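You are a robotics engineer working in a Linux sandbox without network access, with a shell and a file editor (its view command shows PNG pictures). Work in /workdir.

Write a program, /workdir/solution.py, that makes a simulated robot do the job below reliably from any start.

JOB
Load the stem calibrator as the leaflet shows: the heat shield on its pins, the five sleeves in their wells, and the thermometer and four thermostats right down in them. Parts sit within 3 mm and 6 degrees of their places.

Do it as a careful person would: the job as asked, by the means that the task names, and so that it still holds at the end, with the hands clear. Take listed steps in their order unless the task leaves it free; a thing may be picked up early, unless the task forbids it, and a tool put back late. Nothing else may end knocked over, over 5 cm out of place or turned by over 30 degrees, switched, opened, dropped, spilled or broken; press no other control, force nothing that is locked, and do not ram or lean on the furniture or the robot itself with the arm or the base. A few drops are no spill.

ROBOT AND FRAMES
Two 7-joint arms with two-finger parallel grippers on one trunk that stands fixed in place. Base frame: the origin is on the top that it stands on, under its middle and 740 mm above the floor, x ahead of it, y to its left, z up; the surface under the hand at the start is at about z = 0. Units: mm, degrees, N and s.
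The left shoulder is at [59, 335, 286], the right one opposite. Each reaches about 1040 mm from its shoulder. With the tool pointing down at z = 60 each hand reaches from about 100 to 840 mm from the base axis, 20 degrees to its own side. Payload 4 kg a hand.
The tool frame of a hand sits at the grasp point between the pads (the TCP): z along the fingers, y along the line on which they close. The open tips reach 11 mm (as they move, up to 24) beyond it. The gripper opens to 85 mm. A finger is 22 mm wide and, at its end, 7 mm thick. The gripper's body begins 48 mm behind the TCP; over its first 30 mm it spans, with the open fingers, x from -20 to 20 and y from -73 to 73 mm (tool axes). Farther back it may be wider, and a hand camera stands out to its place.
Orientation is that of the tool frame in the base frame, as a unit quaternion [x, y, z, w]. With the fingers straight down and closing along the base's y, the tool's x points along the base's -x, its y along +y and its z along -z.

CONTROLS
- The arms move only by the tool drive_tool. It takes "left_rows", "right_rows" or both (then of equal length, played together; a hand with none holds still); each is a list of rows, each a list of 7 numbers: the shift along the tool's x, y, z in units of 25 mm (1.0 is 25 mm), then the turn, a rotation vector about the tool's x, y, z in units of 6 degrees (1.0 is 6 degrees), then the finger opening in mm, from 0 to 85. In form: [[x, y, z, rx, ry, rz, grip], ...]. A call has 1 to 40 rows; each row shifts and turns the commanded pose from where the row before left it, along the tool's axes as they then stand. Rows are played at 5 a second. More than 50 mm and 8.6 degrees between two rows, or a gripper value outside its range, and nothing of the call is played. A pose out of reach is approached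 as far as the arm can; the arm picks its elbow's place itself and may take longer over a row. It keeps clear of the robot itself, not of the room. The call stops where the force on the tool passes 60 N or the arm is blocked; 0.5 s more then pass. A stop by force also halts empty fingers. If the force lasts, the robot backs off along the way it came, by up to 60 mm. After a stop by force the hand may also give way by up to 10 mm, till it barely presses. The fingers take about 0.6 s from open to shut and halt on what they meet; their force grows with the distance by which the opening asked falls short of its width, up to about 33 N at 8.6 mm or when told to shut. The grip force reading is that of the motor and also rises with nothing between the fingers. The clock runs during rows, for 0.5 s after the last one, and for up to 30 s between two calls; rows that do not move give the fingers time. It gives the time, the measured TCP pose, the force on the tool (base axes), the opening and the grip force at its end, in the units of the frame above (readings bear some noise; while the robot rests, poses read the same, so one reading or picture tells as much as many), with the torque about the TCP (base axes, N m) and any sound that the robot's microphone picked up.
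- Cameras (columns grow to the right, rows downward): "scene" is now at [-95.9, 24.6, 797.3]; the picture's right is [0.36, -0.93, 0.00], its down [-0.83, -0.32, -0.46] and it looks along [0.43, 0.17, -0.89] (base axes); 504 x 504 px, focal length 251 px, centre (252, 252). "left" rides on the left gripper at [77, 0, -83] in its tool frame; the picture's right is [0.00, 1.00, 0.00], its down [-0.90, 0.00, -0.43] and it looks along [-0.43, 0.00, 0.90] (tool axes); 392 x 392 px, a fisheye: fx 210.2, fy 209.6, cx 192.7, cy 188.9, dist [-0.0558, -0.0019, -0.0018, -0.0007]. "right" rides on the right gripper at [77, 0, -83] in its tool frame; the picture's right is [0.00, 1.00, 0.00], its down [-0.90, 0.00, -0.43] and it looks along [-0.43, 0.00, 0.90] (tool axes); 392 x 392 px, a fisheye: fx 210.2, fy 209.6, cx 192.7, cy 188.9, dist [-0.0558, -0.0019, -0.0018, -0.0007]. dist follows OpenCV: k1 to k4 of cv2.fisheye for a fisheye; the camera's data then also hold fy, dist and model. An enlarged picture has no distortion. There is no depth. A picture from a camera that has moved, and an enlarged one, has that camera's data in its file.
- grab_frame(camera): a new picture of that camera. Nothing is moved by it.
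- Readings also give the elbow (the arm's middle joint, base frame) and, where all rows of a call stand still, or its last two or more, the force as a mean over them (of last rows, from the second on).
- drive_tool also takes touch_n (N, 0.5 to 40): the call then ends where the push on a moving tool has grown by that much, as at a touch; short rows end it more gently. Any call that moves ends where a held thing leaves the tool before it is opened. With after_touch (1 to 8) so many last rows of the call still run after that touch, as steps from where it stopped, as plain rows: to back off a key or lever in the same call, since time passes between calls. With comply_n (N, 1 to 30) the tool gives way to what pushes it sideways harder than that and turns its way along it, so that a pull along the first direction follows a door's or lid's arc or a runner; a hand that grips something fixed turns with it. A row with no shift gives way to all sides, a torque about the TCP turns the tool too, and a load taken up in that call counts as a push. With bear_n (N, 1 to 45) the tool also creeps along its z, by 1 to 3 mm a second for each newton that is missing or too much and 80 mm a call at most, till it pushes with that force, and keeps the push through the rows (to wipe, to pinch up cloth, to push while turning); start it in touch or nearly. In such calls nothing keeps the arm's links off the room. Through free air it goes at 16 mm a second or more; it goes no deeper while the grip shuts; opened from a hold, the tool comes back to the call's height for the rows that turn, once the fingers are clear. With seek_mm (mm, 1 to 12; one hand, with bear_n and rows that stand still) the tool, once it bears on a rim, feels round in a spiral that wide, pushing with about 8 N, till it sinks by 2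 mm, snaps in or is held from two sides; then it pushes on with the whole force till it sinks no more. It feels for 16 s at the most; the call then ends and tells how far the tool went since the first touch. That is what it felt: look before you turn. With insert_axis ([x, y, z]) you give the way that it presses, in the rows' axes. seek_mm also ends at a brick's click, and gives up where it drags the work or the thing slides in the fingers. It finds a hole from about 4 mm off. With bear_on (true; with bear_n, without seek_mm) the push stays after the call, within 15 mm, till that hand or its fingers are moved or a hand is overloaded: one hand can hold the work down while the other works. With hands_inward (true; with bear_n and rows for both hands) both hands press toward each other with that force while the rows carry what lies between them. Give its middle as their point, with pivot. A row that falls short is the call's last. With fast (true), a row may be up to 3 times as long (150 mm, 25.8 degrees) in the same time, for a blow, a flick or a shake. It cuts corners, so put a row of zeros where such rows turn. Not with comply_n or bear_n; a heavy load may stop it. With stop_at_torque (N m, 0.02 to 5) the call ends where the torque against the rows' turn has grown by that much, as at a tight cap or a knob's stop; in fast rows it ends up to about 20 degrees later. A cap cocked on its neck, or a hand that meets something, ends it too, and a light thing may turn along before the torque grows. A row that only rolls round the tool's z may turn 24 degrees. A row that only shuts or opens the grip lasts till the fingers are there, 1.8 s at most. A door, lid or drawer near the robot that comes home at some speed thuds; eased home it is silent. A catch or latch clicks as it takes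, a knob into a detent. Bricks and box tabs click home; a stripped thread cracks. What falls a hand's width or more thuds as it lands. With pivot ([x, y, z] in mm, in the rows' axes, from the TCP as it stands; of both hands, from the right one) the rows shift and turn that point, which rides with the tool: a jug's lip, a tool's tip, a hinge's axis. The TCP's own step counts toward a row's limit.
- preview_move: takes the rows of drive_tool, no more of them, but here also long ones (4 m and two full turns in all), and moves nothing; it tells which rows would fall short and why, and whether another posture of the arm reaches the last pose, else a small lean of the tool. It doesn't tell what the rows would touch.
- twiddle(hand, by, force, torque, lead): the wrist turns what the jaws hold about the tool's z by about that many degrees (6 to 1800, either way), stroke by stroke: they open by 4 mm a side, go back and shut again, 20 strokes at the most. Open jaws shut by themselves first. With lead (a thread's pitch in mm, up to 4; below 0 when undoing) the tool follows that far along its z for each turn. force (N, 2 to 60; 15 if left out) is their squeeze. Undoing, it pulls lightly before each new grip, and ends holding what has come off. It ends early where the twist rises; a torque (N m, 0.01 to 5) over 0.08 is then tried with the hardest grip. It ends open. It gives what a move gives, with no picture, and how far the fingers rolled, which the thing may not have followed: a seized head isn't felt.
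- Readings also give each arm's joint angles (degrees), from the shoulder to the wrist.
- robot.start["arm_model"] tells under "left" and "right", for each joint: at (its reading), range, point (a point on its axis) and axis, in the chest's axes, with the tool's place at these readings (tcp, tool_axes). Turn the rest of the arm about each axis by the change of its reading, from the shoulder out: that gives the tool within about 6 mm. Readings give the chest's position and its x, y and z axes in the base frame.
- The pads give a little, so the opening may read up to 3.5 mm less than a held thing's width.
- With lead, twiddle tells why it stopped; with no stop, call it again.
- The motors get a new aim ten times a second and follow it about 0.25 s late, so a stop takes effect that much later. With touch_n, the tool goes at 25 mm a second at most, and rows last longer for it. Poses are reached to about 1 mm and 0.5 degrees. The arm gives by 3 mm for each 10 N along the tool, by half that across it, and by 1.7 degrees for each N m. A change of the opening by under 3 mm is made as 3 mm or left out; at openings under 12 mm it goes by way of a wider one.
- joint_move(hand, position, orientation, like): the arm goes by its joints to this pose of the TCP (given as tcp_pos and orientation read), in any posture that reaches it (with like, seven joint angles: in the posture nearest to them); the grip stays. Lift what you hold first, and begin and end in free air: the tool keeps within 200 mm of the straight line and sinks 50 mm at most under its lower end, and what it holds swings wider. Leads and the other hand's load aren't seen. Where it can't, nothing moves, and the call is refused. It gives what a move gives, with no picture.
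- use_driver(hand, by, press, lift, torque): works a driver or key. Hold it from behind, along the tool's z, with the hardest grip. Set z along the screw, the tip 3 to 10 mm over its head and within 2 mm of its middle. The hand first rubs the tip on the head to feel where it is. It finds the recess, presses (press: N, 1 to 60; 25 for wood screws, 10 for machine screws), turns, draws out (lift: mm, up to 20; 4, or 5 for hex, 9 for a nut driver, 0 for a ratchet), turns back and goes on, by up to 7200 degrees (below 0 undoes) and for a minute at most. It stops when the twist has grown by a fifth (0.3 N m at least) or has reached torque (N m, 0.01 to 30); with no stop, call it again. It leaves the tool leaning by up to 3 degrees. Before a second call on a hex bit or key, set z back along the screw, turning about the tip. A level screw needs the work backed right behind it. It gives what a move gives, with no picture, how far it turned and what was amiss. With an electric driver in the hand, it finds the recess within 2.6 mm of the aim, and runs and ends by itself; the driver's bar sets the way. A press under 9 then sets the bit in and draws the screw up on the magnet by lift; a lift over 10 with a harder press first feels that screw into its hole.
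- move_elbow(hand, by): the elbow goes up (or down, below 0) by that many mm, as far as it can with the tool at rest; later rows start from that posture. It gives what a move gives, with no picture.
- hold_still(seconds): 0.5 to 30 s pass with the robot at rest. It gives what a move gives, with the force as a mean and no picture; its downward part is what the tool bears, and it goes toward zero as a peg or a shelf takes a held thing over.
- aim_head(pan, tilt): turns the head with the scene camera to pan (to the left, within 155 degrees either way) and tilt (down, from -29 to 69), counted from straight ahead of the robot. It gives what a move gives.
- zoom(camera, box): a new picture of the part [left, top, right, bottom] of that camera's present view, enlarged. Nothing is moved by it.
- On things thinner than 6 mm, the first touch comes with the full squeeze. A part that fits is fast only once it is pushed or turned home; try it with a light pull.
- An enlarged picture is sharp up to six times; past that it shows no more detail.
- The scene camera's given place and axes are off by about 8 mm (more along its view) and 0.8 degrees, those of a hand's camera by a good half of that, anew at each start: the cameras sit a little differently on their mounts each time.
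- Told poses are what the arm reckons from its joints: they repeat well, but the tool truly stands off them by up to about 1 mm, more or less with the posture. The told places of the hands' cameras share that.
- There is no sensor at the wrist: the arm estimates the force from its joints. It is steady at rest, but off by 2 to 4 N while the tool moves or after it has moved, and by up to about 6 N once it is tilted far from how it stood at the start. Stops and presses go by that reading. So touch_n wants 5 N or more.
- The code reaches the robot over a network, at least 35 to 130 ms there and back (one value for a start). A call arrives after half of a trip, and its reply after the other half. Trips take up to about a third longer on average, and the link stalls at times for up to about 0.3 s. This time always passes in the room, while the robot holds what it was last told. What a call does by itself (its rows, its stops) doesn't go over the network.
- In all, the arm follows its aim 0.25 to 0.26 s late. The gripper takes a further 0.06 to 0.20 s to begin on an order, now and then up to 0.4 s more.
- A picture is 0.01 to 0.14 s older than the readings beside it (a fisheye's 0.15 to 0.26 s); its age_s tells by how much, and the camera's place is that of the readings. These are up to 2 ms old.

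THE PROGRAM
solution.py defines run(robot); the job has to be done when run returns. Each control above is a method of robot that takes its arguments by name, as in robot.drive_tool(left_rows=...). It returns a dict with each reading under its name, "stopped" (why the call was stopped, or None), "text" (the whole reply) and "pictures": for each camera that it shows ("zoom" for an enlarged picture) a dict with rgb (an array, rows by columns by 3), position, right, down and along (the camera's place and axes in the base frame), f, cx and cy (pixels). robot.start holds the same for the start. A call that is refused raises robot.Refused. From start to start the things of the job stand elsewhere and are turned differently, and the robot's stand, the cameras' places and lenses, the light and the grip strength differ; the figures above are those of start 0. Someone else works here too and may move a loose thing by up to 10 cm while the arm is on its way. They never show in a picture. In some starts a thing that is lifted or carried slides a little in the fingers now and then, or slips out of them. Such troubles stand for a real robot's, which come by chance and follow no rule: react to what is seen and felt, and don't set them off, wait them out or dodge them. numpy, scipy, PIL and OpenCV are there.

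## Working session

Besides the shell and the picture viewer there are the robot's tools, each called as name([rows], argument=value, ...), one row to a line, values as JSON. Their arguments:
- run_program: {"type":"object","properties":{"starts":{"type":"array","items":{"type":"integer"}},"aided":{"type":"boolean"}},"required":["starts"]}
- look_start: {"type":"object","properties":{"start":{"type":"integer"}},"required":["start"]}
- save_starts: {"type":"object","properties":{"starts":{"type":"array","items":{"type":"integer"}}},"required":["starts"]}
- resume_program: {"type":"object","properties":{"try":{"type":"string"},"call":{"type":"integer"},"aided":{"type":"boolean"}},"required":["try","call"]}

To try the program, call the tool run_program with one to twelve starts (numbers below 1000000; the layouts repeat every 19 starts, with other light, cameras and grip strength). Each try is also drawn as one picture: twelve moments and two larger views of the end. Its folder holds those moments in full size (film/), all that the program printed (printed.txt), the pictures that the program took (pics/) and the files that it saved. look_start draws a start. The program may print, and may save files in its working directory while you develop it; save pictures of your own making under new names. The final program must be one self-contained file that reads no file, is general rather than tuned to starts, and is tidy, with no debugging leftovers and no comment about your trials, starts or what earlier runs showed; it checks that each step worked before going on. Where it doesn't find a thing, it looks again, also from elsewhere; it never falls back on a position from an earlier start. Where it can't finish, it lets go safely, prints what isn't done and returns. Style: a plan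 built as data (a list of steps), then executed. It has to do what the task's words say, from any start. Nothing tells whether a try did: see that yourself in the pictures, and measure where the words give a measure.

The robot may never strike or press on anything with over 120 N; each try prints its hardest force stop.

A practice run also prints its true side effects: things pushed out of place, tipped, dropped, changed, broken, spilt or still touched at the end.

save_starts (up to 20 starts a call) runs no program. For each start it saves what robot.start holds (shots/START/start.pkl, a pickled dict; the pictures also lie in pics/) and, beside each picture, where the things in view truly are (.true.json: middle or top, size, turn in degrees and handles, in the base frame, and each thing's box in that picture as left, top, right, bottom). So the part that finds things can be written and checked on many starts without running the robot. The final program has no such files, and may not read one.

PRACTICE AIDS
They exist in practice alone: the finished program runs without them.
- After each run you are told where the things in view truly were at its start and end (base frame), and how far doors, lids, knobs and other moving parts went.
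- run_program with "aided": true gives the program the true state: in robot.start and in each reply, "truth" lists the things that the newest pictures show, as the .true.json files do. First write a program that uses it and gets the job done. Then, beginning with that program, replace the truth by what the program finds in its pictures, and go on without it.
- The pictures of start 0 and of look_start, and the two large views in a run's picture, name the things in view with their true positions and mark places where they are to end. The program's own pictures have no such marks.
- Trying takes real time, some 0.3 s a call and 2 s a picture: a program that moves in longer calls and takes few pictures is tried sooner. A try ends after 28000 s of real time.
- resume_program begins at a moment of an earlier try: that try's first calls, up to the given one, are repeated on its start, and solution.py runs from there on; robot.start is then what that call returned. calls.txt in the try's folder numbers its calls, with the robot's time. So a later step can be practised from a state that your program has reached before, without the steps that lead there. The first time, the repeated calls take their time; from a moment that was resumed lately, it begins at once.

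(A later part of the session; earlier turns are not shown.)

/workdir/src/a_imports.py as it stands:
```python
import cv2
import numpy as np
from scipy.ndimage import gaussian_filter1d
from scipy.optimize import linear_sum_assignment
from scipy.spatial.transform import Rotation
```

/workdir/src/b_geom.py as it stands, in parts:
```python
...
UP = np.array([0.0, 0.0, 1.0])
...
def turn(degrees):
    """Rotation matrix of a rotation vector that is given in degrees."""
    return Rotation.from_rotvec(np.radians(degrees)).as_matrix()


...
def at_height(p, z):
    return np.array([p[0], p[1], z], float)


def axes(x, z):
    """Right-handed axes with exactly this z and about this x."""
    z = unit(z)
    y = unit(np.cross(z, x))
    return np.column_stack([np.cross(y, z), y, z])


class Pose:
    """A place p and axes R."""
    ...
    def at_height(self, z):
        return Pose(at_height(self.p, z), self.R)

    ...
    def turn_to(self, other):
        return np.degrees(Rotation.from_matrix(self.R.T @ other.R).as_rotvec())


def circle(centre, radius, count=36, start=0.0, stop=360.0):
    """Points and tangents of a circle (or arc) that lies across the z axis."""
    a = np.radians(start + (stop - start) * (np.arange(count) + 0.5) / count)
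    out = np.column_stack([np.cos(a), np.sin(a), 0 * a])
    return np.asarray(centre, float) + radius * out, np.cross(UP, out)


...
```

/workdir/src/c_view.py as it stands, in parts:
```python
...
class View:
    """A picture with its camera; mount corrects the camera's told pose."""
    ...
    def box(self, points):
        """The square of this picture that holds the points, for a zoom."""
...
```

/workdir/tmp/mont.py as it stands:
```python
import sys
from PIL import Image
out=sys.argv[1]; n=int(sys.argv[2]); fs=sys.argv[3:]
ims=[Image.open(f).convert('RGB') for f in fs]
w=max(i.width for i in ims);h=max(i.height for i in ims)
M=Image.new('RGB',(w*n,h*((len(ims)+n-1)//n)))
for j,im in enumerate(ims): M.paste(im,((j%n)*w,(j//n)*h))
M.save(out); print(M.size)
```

View /workdir/tmp/a.png

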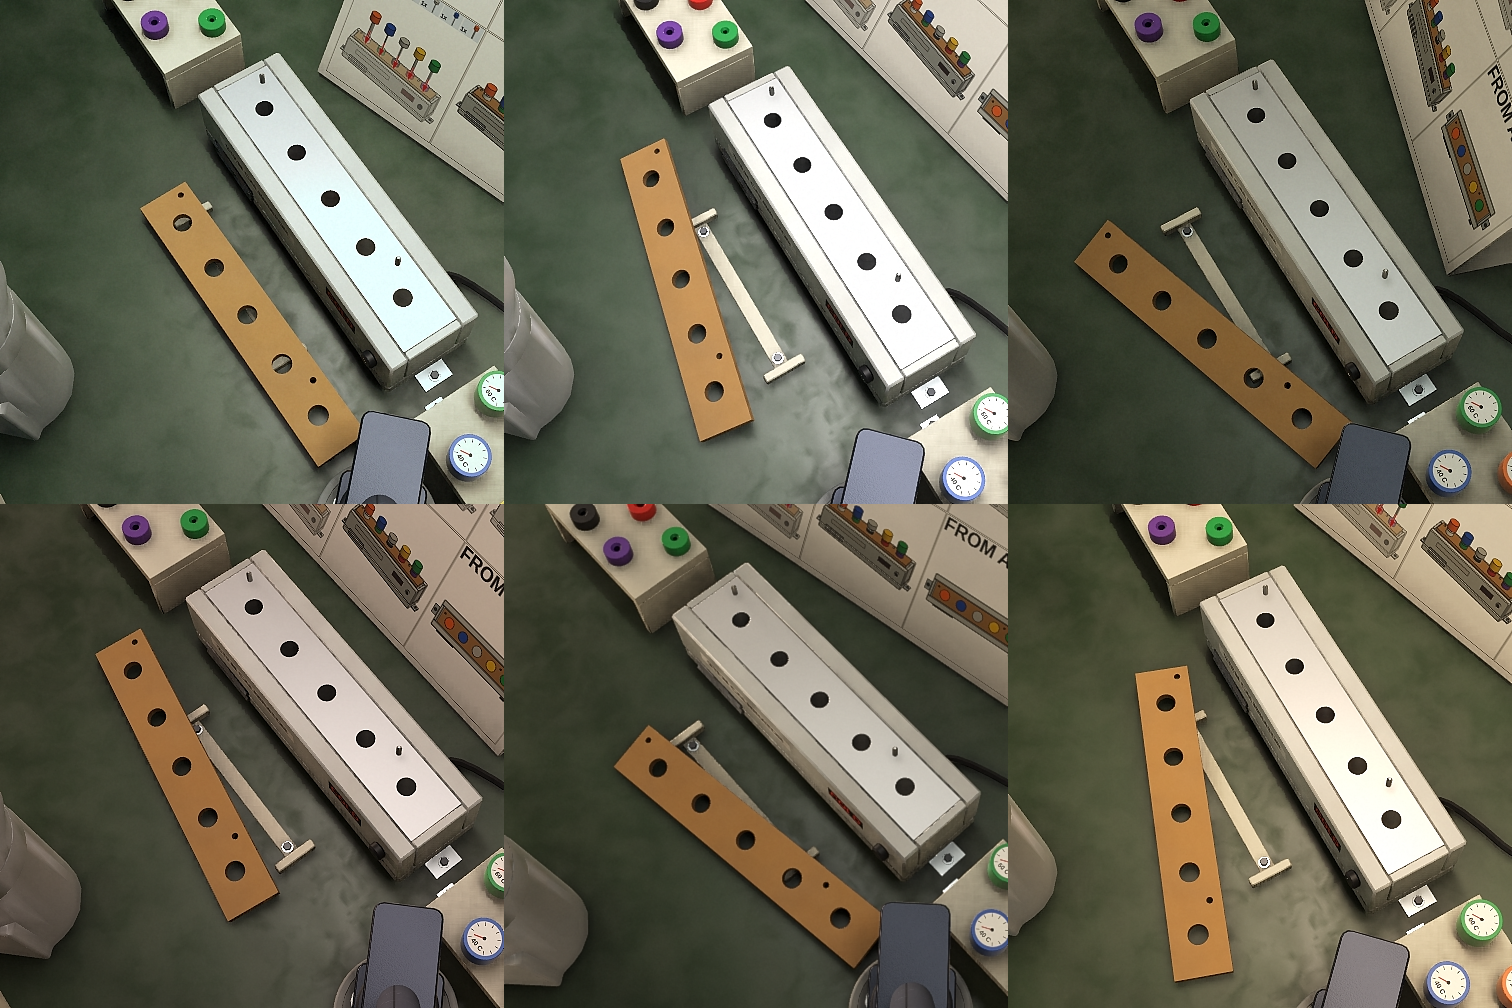

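```bash
cd /workdir && python tmp/mont.py tmp/b.png 3 runs/004_start{1,2,3,11,13,55555}/pics/002_zoom.png; cat runs/004_start1/solution.py | tail -20
```

```text
(1512, 1008)
import numpy as np
def run(robot):
    r=robot.drive_tool(right_rows=[[0.5,-1.5,-0.5,0,0,0,85]]*7)
    c=robot.start['pictures']['scene']
    def px(p):
        d=np.array(p)-c['position']; z=d@c['along']
        return c['cx']+c['f']*(d@c['right'])/z, c['cy']+c['f']*(d@c['down'])/z, c['f']/z
    T={t['name']:t for t in robot.start['truth']['things']} if isinstance(robot.start['truth'],dict) else {t['name']:t for t in robot.start['truth']}
    u,v,s=px(T['calibrator leaflet']['centre']); h=230*s
    robot.zoom(camera='scene',box=[int(u-h),int(v-h),int(u+h),int(v+h)])
    u,v,s=px([220,150,30]); h=230*s
    robot.zoom(camera='scene',box=[int(u-h),int(v-h),int(u+h),int(v+h)])
```

View /workdir/tmp/b.png

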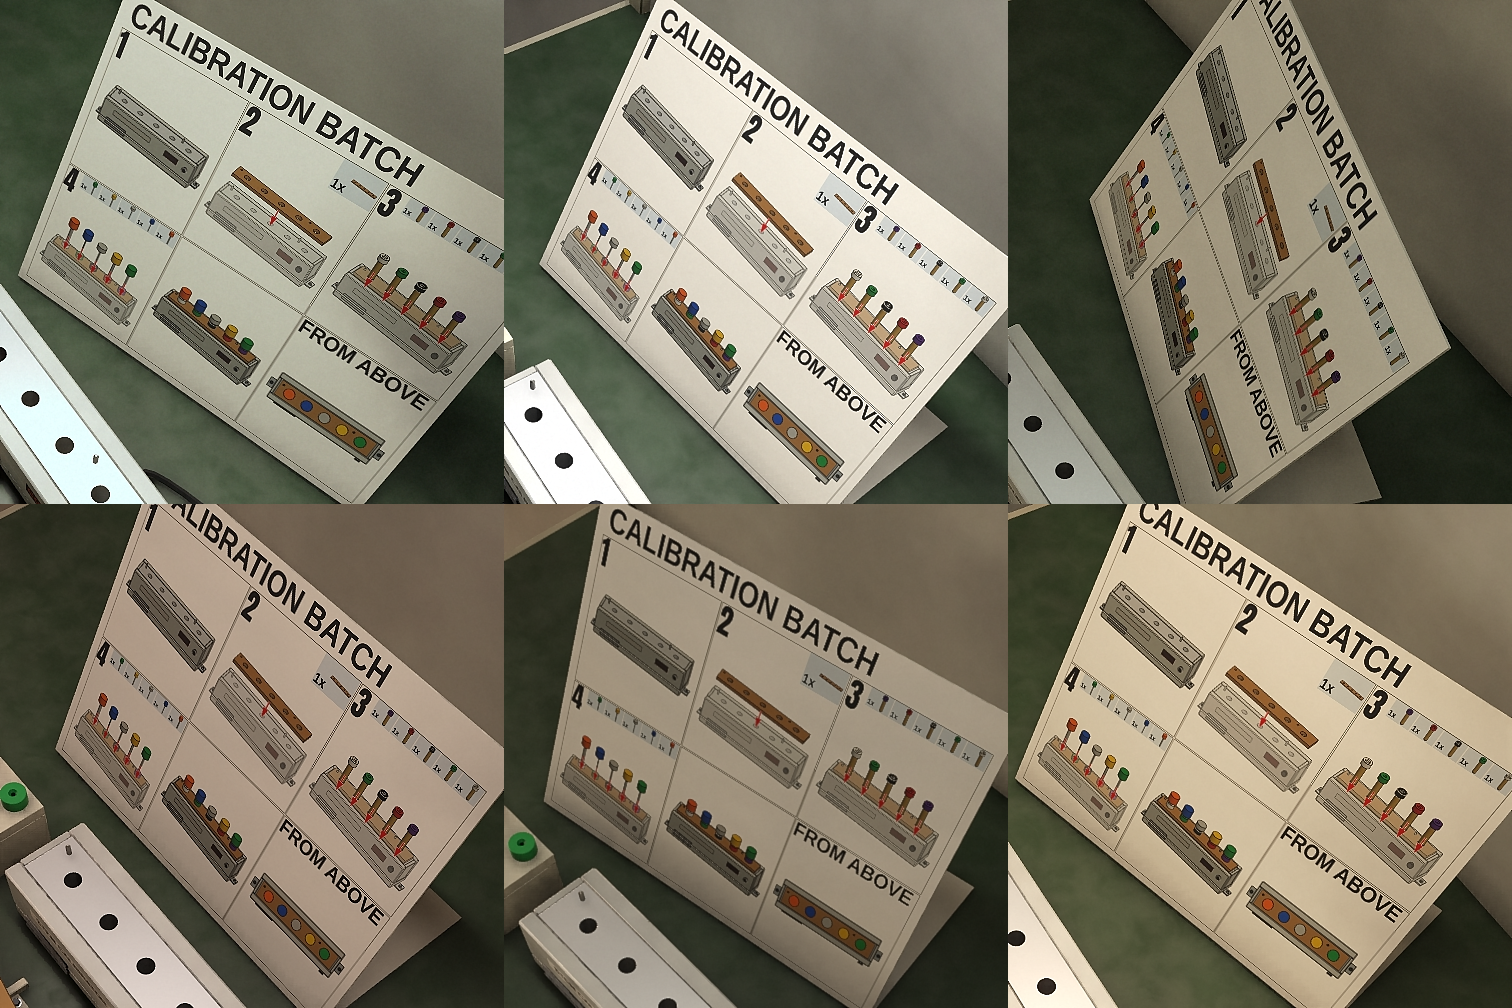

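```bash
cd /workdir && cat > src/d_robot.py <<'EOF'


# ---------------------------------------------------------------- the robot

class Trouble(Exception):
    """A step has not worked."""


def pointing_down(heading):
    """Tool axes with the fingers down and the camera towards the heading."""
    return axes(heading, -UP)


class Body:
    """The robot with its latest readings."""

    def __init__(self, robot):
        self.robot, self.readings = robot, robot.start

    def call(self, control, **arguments):
        try:
            reply = getattr(self.robot, control)(**arguments)
        except self.robot.Refused as refusal:
            raise Trouble(f"{control} was refused: {refusal}") from None
        self.readings = {**self.readings, **reply}
        return reply


class Camera:
    def __init__(self, body, name):
        self.body, self.name, self.mount = body, name, np.zeros(6)

    def look(self):
        return View(self.body.call("grab_frame", camera=self.name)["pictures"][self.name], self.mount)

    def zoom(self, view, points):
        """An enlarged picture of the part of the present view that holds the points."""
        reply = self.body.call("zoom", camera=self.name, box=view.box(points))
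        return View(reply["pictures"]["zoom"], self.mount)


class Arm:
    """One arm; aim is the pose that it was last told to take."""

    def __init__(self, body, side):
        self.body, self.side = body, side
        self.camera = Camera(body, side)
        self.aim, self.grip = self.pose, OPEN

    def reading(self, name):
        return self.body.readings[f"{self.side}_{name}"]

    @property
    def pose(self):
        return Pose(self.reading("tcp_pos"), Rotation.from_quat(self.reading("orientation")).as_matrix())

    def rows(self, goals, step, spin_step=8.0):
        rows, here = [], self.aim
        for goal in goals:
            shift, spin = goal.p - here.p, here.turn_to(goal)
            count = int(np.ceil(max(np.linalg.norm(shift) / step, np.linalg.norm(spin) / spin_step, 1)))
            for i in range(count):
                along = shift @ here.R @ turn(spin * i / count)
                rows.append([float(v) for v in (*along / count / 25, *spin / count / 6, self.grip)])
            here = goal
        return rows

    def drive(self, goals, step=40.0, rest=2, **options):
        """Go through the goals in straight lines. Returns why the arm stopped short, or None."""
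        rows = self.rows(goals, step) + [[0.0] * 6 + [float(self.grip)]] * rest
        for first in range(0, len(rows), 40):
            reply = self.body.call("drive_tool", **{f"{self.side}_rows": rows[first:first + 40]}, **options)
            if reply["stopped"]:
                self.aim = self.pose
                return reply["stopped"]
        self.aim = goals[-1] if goals else self.aim
        return None

    def move(self, *goals, step=40.0):
        """A move through free air, which has to arrive."""
        stopped = self.drive(goals, step)
        if stopped:
            raise Trouble(f"the {self.side} arm was stopped: {stopped}")
        self.aim = self.pose if np.linalg.norm(self.pose.p - self.aim.p) > 2 else self.aim
        if np.linalg.norm(self.pose.p - goals[-1].p) > 12:
            raise Trouble(f"the {self.side} arm does not reach {np.round(goals[-1].p)}")

    def fingers(self, opening):
        self.grip = opening
        self.drive([], rest=5)
EOF
cat > dev/e6.py <<'EOF'

OPEN=85
def square(centre, half):
    return np.array(centre,float) + half*np.array([[1,1,0],[1,-1,0],[-1,1,0],[-1,-1,0]])
def run(robot):
    T={t['name']:t for t in (robot.start['truth']['things'] if isinstance(robot.start['truth'],dict) else robot.start['truth'])}
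    b=Body(robot); L,R=Arm(b,'left'),Arm(b,'right'); S=Camera(b,'scene')
    D=pointing_down(np.array([-1.,0,0]))
    R.move(R.pose.at_height(400),Pose([300,-300,400],D))
    L.move(L.pose.at_height(380),Pose([350,520,380],D))
    b.call('aim_head',pan=15,tilt=62)
    v=S.look()
    S.zoom(v,circle([280,80,50],420)[0])
    S.zoom(v,circle(T['calibrator leaflet']['centre'],230)[0])
    S.zoom(v,circle(T['red well sleeve']['centre'],140)[0])
    S.zoom(v,circle(T['orange stem thermostat']['centre'],140)[0])
    S.zoom(v,circle(T['heat shield']['centre'],220)[0])
    print(b.readings['time'],L.reading('joint angles'),R.reading('joint angles'))
EOF
cat src/a_imports.py src/b_geom.py src/c_view.py src/d_robot.py dev/e6.py > solution.py
```

```text
(no output)
```

run_program(starts=[0,1,2,3,4,5,6,7,8,9], aided=true)

```text
start 0: the program ran to its end; ended at 7 s after 9 calls; force stops 0; side effects: none; picture: runs/010_start0/film.png
truly, at the start (base frame, mm): heat shield middle [179.0, 147.0, 14.0], turned -131.0 degrees; green well sleeve middle [462.0, 279.0, 41.0], turned -135.0 degrees; white well sleeve middle [541.0, 359.0, 41.0], turned -135.0 degrees; red well sleeve middle [501.0, 319.0, 41.0], turned -135.0 degrees; black well sleeve middle [487.0, 373.0, 41.0], turned -135.0 degrees; purple well sleeve middle [448.0, 333.0, 41.0], turned -135.0 degrees; reference thermometer middle [66.0, -117.0, 53.0], turned -135.0 degrees; orange stem thermostat middle [105.0, -77.0, 57.0], turned -135.0 degrees; yellow stem thermostat middle [52.0, -63.0, 57.0], turned -135.0 degrees; blue stem thermostat middle [91.0, -23.0, 57.0], turned -135.0 degrees; green stem thermostat middle [145.0, -37.0, 57.0], turned -135.0 degrees; calibrator leaflet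 middle [504.0, -33.0, 133.0], turned -131.0 degrees
truly, at the end (base frame, mm): heat shield middle [179.0, 147.0, 14.0], turned -131.0 degrees; green well sleeve middle [462.0, 279.0, 41.0], turned -135.0 degrees; white well sleeve middle [541.0, 359.0, 41.0], turned -135.0 degrees; red well sleeve middle [501.0, 319.0, 41.0], turned -135.0 degrees; black well sleeve middle [487.0, 373.0, 41.0], turned -135.0 degrees; purple well sleeve middle [448.0, 333.0, 41.0], turned -135.0 degrees; reference thermometer middle [66.0, -117.0, 53.0], turned -135.0 degrees; orange stem thermostat middle [105.0, -77.0, 57.0], turned -135.0 degrees; yellow stem thermostat middle [52.0, -63.0, 57.0], turned -135.0 degrees; blue stem thermostat middle [91.0, -23.0, 57.0], turned -135.0 degrees; green stem thermostat middle [145.0, -37.0, 57.0], turned -135.0 degrees
6.5 [-2.6, 4.3, 34.1, 89.4, -2.4, 87.2, -143.3] [26.8, -10.8, 15.5, 98.6, 2.8, 91.9, 168.6]

start 1: the program ran to its end; ended at 7 s after 9 calls; force stops 0; side effects: none; picture: runs/010_start1/film.png
truly, at the start (base frame, mm): heat shield middle [158.0, 147.0, 14.0], turned -133.0 degrees; green well sleeve middle [426.0, 244.0, 41.0], turned -135.0 degrees; white well sleeve middle [506.0, 323.0, 41.0], turned -135.0 degrees; red well sleeve middle [466.0, 284.0, 41.0], turned -135.0 degrees; black well sleeve middle [452.0, 337.0, 41.0], turned -135.0 degrees; purple well sleeve middle [412.0, 298.0, 41.0], turned -135.0 degrees; reference thermometer middle [30.0, -152.0, 53.0], turned -135.0 degrees; orange stem thermostat middle [70.0, -112.0, 57.0], turned -135.0 degrees; yellow stem thermostat middle [16.0, -98.0, 57.0], turned -135.0 degrees; blue stem thermostat middle [56.0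, -59.0, 57.0], turned -135.0 degrees; green stem thermostat middle [110.0, -73.0, 57.0], turned -135.0 degrees; calibrator leaflet middle [423.0, -88.0, 133.0], turned -118.0 degrees
truly, at the end (base frame, mm): heat shield middle [158.0, 147.0, 14.0], turned -133.0 degrees; green well sleeve middle [426.0, 244.0, 41.0], turned -135.0 degrees; white well sleeve middle [506.0, 323.0, 41.0], turned -135.0 degrees; red well sleeve middle [466.0, 284.0, 41.0], turned -135.0 degrees; black well sleeve middle [452.0, 337.0, 41.0], turned -135.0 degrees; purple well sleeve middle [412.0, 298.0, 41.0], turned -135.0 degrees; reference thermometer middle [30.0, -152.0, 53.0], turned -135.0 degrees; orange stem thermostat middle [70.0, -112.0, 57.0], turned -135.0 degrees; yellow stem thermostat middle [16.0, -98.0, 57.0], turned -135.0 degrees; blue stem thermostat middle [56.0, -59.0, 57.0], turned -135.0 degrees; green stem thermostat middle [110.0, -73.0, 57.0], turned -135.0 degrees; calibrator leaflet middle [423.0, -88.0, 133.0], turned -118.0 degrees
6.6 [2.0, 4.2, 39.0, 89.6, -2.7, 87.0, -142.9] [25.8, -10.7, 14.6, 98.7, 2.7, 91.8, 168.6]

start 2: the program ran to its end; ended at 6 s after 9 calls; force stops 0; side effects: none; picture: runs/010_start2/film.png
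truly, at the start (base frame, mm): heat shield middle [186.0, 218.0, 11.0], turned -147.0 degrees; green well sleeve middle [426.0, 244.0, 41.0], turned -135.0 degrees; white well sleeve middle [506.0, 323.0, 41.0], turned -135.0 degrees; red well sleeve middle [466.0, 284.0, 41.0], turned -135.0 degrees; black well sleeve middle [452.0, 337.0, 41.0], turned -135.0 degrees; purple well sleeve middle [412.0, 298.0, 41.0], turned -135.0 degrees; reference thermometer middle [30.0, -152.0, 53.0], turned -135.0 degrees; orange stem thermostat middle [70.0, -112.0, 57.0], turned -135.0 degrees; yellow stem thermostat middle [16.0, -98.0, 57.0], turned -135.0 degrees; blue stem thermostat middle [56.0, -59.0, 57.0], turned -135.0 degrees; green stem thermostat middle [110.0, -73.0, 57.0], turned -135.0 degrees; calibrator leaflet middle [519.0, 5.0, 133.0], turned -127.0 degrees
truly, at the end (base frame, mm): heat shield middle [186.0, 218.0, 11.0], turned -147.0 degrees; green well sleeve middle [426.0, 244.0, 41.0], turned -135.0 degrees; white well sleeve middle [506.0, 323.0, 41.0], turned -135.0 degrees; red well sleeve middle [466.0, 284.0, 41.0], turned -135.0 degrees; black well sleeve middle [452.0, 337.0, 41.0], turned -135.0 degrees; purple well sleeve middle [412.0, 298.0, 41.0], turned -135.0 degrees; reference thermometer middle [30.0, -152.0, 53.0], turned -135.0 degrees; orange stem thermostat middle [70.0, -112.0, 57.0], turned -135.0 degrees; yellow stem thermostat middle [16.0, -98.0, 57.0], turned -135.0 degrees; blue stem thermostat middle [56.0, -59.0, 57.0], turned -135.0 degrees; green stem thermostat middle [110.0, -73.0, 57.0], turned -135.0 degrees
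5.4 [8.7, 4.7, 46.7, 89.5, -3.3, 87.4, -141.9] [24.3, -10.7, 13.5, 98.7, 2.5, 91.7, 169.1]

start 3: the program ran to its end; ended at 7 s after 9 calls; force stops 0; side effects: none; picture: runs/010_start3/film.png
truly, at the start (base frame, mm): heat shield middle [140.0, 165.0, 11.0], turned -117.0 degrees; green well sleeve middle [426.0, 244.0, 41.0], turned -135.0 degrees; white well sleeve middle [506.0, 323.0, 41.0], turned -135.0 degrees; red well sleeve middle [466.0, 284.0, 41.0], turned -135.0 degrees; black well sleeve middle [452.0, 337.0, 41.0], turned -135.0 degrees; purple well sleeve middle [412.0, 298.0, 41.0], turned -135.0 degrees; reference thermometer middle [30.0, -152.0, 53.0], turned -135.0 degrees; orange stem thermostat middle [70.0, -112.0, 57.0], turned -135.0 degrees; yellow stem thermostat middle [16.0, -98.0, 57.0], turned -135.0 degrees; blue stem thermostat middle [56.0, -59.0, 57.0], turned -135.0 degrees; green stem thermostat middle [110.0, -73.0, 57.0], turned -135.0 degrees; calibrator leaflet middle [487.0, -25.0, 133.0], turned -154.0 degrees
truly, at the end (base frame, mm): heat shield middle [140.0, 165.0, 11.0], turned -117.0 degrees; green well sleeve middle [426.0, 244.0, 41.0], turned -135.0 degrees; white well sleeve middle [506.0, 323.0, 41.0], turned -135.0 degrees; red well sleeve middle [466.0, 284.0, 41.0], turned -135.0 degrees; black well sleeve middle [452.0, 337.0, 41.0], turned -135.0 degrees; purple well sleeve middle [412.0, 298.0, 41.0], turned -135.0 degrees; reference thermometer middle [30.0, -152.0, 53.0], turned -135.0 degrees; orange stem thermostat middle [70.0, -112.0, 57.0], turned -135.0 degrees; yellow stem thermostat middle [16.0, -98.0, 57.0], turned -135.0 degrees; blue stem thermostat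 middle [56.0, -59.0, 57.0], turned -135.0 degrees; green stem thermostat middle [110.0, -73.0, 57.0], turned -135.0 degrees
6.2 [3.0, 4.3, 40.2, 89.5, -2.8, 87.2, -142.7] [26.1, -10.8, 14.7, 98.7, 2.7, 91.7, 168.5]

start 4: the program ran to its end; ended at 7 s after 9 calls; force stops 0; side effects: none; picture: runs/010_start4/film.png
truly, at the start (base frame, mm): heat shield middle [137.0, 167.0, 10.0], turned -137.0 degrees; green well sleeve middle [426.0, 244.0, 41.0], turned -135.0 degrees; white well sleeve middle [506.0, 323.0, 41.0], turned -135.0 degrees; red well sleeve middle [466.0, 284.0, 41.0], turned -135.0 degrees; black well sleeve middle [452.0, 337.0, 41.0], turned -135.0 degrees; purple well sleeve middle [412.0, 298.0, 41.0], turned -135.0 degrees; reference thermometer middle [30.0, -152.0, 53.0], turned -135.0 degrees; orange stem thermostat middle [70.0, -112.0, 57.0], turned -135.0 degrees; yellow stem thermostat middle [16.0, -98.0, 57.0], turned -135.0 degrees; blue stem thermostat middle [56.0, -59.0, 57.0], turned -135.0 degrees; green stem thermostat middle [110.0, -73.0, 57.0], turned -135.0 degrees; calibrator leaflet middle [438.0, -132.0, 133.0], turned -150.0 degrees
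truly, at the end (base frame, mm): heat shield middle [137.0, 167.0, 10.0], turned -137.0 degrees; green well sleeve middle [426.0, 244.0, 41.0], turned -135.0 degrees; white well sleeve middle [506.0, 323.0, 41.0], turned -135.0 degrees; red well sleeve middle [466.0, 284.0, 41.0], turned -135.0 degrees; black well sleeve middle [452.0, 337.0, 41.0], turned -135.0 degrees; purple well sleeve middle [412.0, 298.0, 41.0], turned -135.0 degrees; reference thermometer middle [30.0, -152.0, 53.0], turned -135.0 degrees; orange stem thermostat middle [70.0, -112.0, 57.0], turned -135.0 degrees; yellow stem thermostat middle [16.0, -98.0, 57.0], turned -135.0 degrees; blue stem thermostat middle [56.0, -59.0, 57.0], turned -135.0 degrees; green stem thermostat middle [110.0, -73.0, 57.0], turned -135.0 degrees; calibrator leaflet middle [438.0, -132.0, 133.0], turned -150.0 degrees
6.3 [20.9, 5.4, 60.9, 90.1, -4.7, 87.2, -139.9] [24.0, -10.7, 13.3, 98.6, 2.4, 91.8, 169.1]

start 5: the program ran to its end; ended at 7 s after 9 calls; force stops 0; side effects: none; picture: runs/010_start5/film.png
truly, at the start (base frame, mm): heat shield middle [193.0, 160.0, 14.0], turned -138.0 degrees; green well sleeve middle [426.0, 244.0, 41.0], turned -135.0 degrees; white well sleeve middle [506.0, 323.0, 41.0], turned -135.0 degrees; red well sleeve middle [466.0, 284.0, 41.0], turned -135.0 degrees; black well sleeve middle [452.0, 337.0, 41.0], turned -135.0 degrees; purple well sleeve middle [412.0, 298.0, 41.0], turned -135.0 degrees; reference thermometer middle [30.0, -152.0, 53.0], turned -135.0 degrees; orange stem thermostat middle [70.0, -112.0, 57.0], turned -135.0 degrees; yellow stem thermostat middle [16.0, -98.0, 57.0], turned -135.0 degrees; blue stem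 thermostat middle [56.0, -59.0, 57.0], turned -135.0 degrees; green stem thermostat middle [110.0, -73.0, 57.0], turned -135.0 degrees; calibrator leaflet middle [469.0, -78.0, 133.0], turned -148.0 degrees
truly, at the end (base frame, mm): heat shield middle [193.0, 160.0, 14.0], turned -138.0 degrees; green well sleeve middle [426.0, 244.0, 41.0], turned -135.0 degrees; white well sleeve middle [506.0, 323.0, 41.0], turned -135.0 degrees; red well sleeve middle [466.0, 284.0, 41.0], turned -135.0 degrees; black well sleeve middle [452.0, 337.0, 41.0], turned -135.0 degrees; purple well sleeve middle [412.0, 298.0, 41.0], turned -135.0 degrees; reference thermometer middle [30.0, -152.0, 53.0], turned -135.0 degrees; orange stem thermostat middle [70.0, -112.0, 57.0], turned -135.0 degrees; yellow stem thermostat middle [16.0, -98.0, 57.0], turned -135.0 degrees; blue stem thermostat middle [56.0, -59.0, 57.0], turned -135.0 degrees; green stem thermostat middle [110.0, -73.0, 57.0], turned -135.0 degrees; calibrator leaflet middle [469.0, -78.0, 133.0], turned -148.0 degrees
6.2 [24.8, 6.1, 66.1, 90.0, -5.6, 87.5, -138.5] [22.9, -10.6, 12.4, 98.7, 2.3, 91.6, 169.4]

start 6: the program ran to its end; ended at 7 s after 9 calls; force stops 0; side effects: none; picture: runs/010_start6/film.png
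truly, at the start (base frame, mm): heat shield middle [139.0, 154.0, 12.0], turned -135.0 degrees; green well sleeve middle [426.0, 244.0, 41.0], turned -135.0 degrees; white well sleeve middle [506.0, 323.0, 41.0], turned -135.0 degrees; red well sleeve middle [466.0, 284.0, 41.0], turned -135.0 degrees; black well sleeve middle [452.0, 337.0, 41.0], turned -135.0 degrees; purple well sleeve middle [412.0, 298.0, 41.0], turned -135.0 degrees; reference thermometer middle [30.0, -152.0, 53.0], turned -135.0 degrees; orange stem thermostat middle [70.0, -112.0, 57.0], turned -135.0 degrees; yellow stem thermostat middle [16.0, -98.0, 57.0], turned -135.0 degrees; blue stem thermostat middle [56.0, -59.0, 57.0], turned -135.0 degrees; green stem thermostat middle [110.0, -73.0, 57.0], turned -135.0 degrees; calibrator leaflet middle [491.0, -41.0, 133.0], turned -153.0 degrees
truly, at the end (base frame, mm): heat shield middle [139.0, 154.0, 12.0], turned -135.0 degrees; green well sleeve middle [426.0, 244.0, 41.0], turned -135.0 degrees; white well sleeve middle [506.0, 323.0, 41.0], turned -135.0 degrees; red well sleeve middle [466.0, 284.0, 41.0], turned -135.0 degrees; black well sleeve middle [452.0, 337.0, 41.0], turned -135.0 degrees; purple well sleeve middle [412.0, 298.0, 41.0], turned -135.0 degrees; reference thermometer middle [30.0, -152.0, 53.0], turned -135.0 degrees; orange stem thermostat middle [70.0, -112.0, 57.0], turned -135.0 degrees; yellow stem thermostat middle [16.0, -98.0, 57.0], turned -135.0 degrees; blue stem thermostat middle [56.0, -59.0, 57.0], turned -135.0 degrees; green stem thermostat middle [110.0, -73.0, 57.0], turned -135.0 degrees
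6.8 [15.8, 5.1, 55.1, 89.8, -4.1, 87.2, -140.6] [17.2, -10.1, 8.1, 98.5, 1.4, 91.7, 170.7]

start 7: the program ran to its end; ended at 7 s after 9 calls; force stops 0; side effects: none; picture: runs/010_start7/film.png
truly, at the start (base frame, mm): heat shield middle [132.0, 165.0, 10.0], turned -138.0 degrees; green well sleeve middle [426.0, 244.0, 41.0], turned -135.0 degrees; white well sleeve middle [506.0, 323.0, 41.0], turned -135.0 degrees; red well sleeve middle [466.0, 284.0, 41.0], turned -135.0 degrees; black well sleeve middle [452.0, 337.0, 41.0], turned -135.0 degrees; purple well sleeve middle [412.0, 298.0, 41.0], turned -135.0 degrees; reference thermometer middle [30.0, -152.0, 53.0], turned -135.0 degrees; orange stem thermostat middle [70.0, -112.0, 57.0], turned -135.0 degrees; yellow stem thermostat middle [16.0, -98.0, 57.0], turned -135.0 degrees; blue stem thermostat middle [56.0, -59.0, 57.0], turned -135.0 degrees; green stem thermostat middle [110.0, -73.0, 57.0], turned -135.0 degrees; calibrator leaflet middle [482.0, -28.0, 133.0], turned -141.0 degrees
truly, at the end (base frame, mm): heat shield middle [132.0, 165.0, 10.0], turned -138.0 degrees; green well sleeve middle [426.0, 244.0, 41.0], turned -135.0 degrees; white well sleeve middle [506.0, 323.0, 41.0], turned -135.0 degrees; red well sleeve middle [466.0, 284.0, 41.0], turned -135.0 degrees; black well sleeve middle [452.0, 337.0, 41.0], turned -135.0 degrees; purple well sleeve middle [412.0, 298.0, 41.0], turned -135.0 degrees; reference thermometer middle [30.0, -152.0, 53.0], turned -135.0 degrees; orange stem thermostat middle [70.0, -112.0, 57.0], turned -135.0 degrees; yellow stem thermostat middle [16.0, -98.0, 57.0], turned -135.0 degrees; blue stem thermostat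 middle [56.0, -59.0, 57.0], turned -135.0 degrees; green stem thermostat middle [110.0, -73.0, 57.0], turned -135.0 degrees
6.6 [0.2, 4.2, 37.0, 89.5, -2.5, 87.1, -143.2] [23.2, -10.6, 12.7, 98.5, 2.3, 91.8, 169.3]

start 8: the program ran to its end; ended at 7 s after 9 calls; force stops 0; side effects: none; picture: runs/010_start8/film.png
truly, at the start (base frame, mm): heat shield middle [145.0, 159.0, 12.0], turned -135.0 degrees; green well sleeve middle [426.0, 244.0, 41.0], turned -135.0 degrees; white well sleeve middle [506.0, 323.0, 41.0], turned -135.0 degrees; red well sleeve middle [466.0, 284.0, 41.0], turned -135.0 degrees; black well sleeve middle [452.0, 337.0, 41.0], turned -135.0 degrees; purple well sleeve middle [412.0, 298.0, 41.0], turned -135.0 degrees; reference thermometer middle [30.0, -152.0, 53.0], turned -135.0 degrees; orange stem thermostat middle [70.0, -112.0, 57.0], turned -135.0 degrees; yellow stem thermostat middle [16.0, -98.0, 57.0], turned -135.0 degrees; blue stem thermostat middle [56.0, -59.0, 57.0], turned -135.0 degrees; green stem thermostat middle [110.0, -73.0, 57.0], turned -135.0 degrees; calibrator leaflet middle [474.0, 39.0, 133.0], turned -126.0 degrees
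truly, at the end (base frame, mm): heat shield middle [145.0, 159.0, 12.0], turned -135.0 degrees; green well sleeve middle [426.0, 244.0, 41.0], turned -135.0 degrees; white well sleeve middle [506.0, 323.0, 41.0], turned -135.0 degrees; red well sleeve middle [466.0, 284.0, 41.0], turned -135.0 degrees; black well sleeve middle [452.0, 337.0, 41.0], turned -135.0 degrees; purple well sleeve middle [412.0, 298.0, 41.0], turned -135.0 degrees; reference thermometer middle [30.0, -152.0, 53.0], turned -135.0 degrees; orange stem thermostat middle [70.0, -112.0, 57.0], turned -135.0 degrees; yellow stem thermostat middle [16.0, -98.0, 57.0], turned -135.0 degrees; blue stem thermostat middle [56.0, -59.0, 57.0], turned -135.0 degrees; green stem thermostat middle [110.0, -73.0, 57.0], turned -135.0 degrees
6.3 [30.0, 7.4, 73.5, 90.2, -7.2, 87.6, -136.4] [21.8, -10.5, 11.5, 98.6, 2.0, 91.8, 169.6]

start 9: the program ran to its end; ended at 6 s after 9 calls; force stops 0; side effects: none; picture: runs/010_start9/film.png
truly, at the start (base frame, mm): heat shield middle [210.0, 201.0, 14.0], turned -137.0 degrees; green well sleeve middle [426.0, 244.0, 41.0], turned -135.0 degrees; white well sleeve middle [506.0, 323.0, 41.0], turned -135.0 degrees; red well sleeve middle [466.0, 284.0, 41.0], turned -135.0 degrees; black well sleeve middle [452.0, 337.0, 41.0], turned -135.0 degrees; purple well sleeve middle [412.0, 298.0, 41.0], turned -135.0 degrees; reference thermometer middle [30.0, -152.0, 53.0], turned -135.0 degrees; orange stem thermostat middle [70.0, -112.0, 57.0], turned -135.0 degrees; yellow stem thermostat middle [16.0, -98.0, 57.0], turned -135.0 degrees; blue stem thermostat middle [56.0, -59.0, 57.0], turned -135.0 degrees; green stem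 thermostat middle [110.0, -73.0, 57.0], turned -135.0 degrees; calibrator leaflet middle [496.0, 22.0, 133.0], turned -147.0 degrees
truly, at the end (base frame, mm): heat shield middle [210.0, 201.0, 14.0], turned -137.0 degrees; green well sleeve middle [426.0, 244.0, 41.0], turned -135.0 degrees; white well sleeve middle [506.0, 323.0, 41.0], turned -135.0 degrees; red well sleeve middle [466.0, 284.0, 41.0], turned -135.0 degrees; black well sleeve middle [452.0, 337.0, 41.0], turned -135.0 degrees; purple well sleeve middle [412.0, 298.0, 41.0], turned -135.0 degrees; reference thermometer middle [30.0, -152.0, 53.0], turned -135.0 degrees; orange stem thermostat middle [70.0, -112.0, 57.0], turned -135.0 degrees; yellow stem thermostat middle [16.0, -98.0, 57.0], turned -135.0 degrees; blue stem thermostat middle [56.0, -59.0, 57.0], turned -135.0 degrees; green stem thermostat middle [110.0, -73.0, 57.0], turned -135.0 degrees
6.0 [-2.3, 4.1, 34.3, 89.4, -2.3, 87.2, -143.4] [30.0, -11.0, 17.7, 98.8, 3.3, 91.7, 167.6]
```

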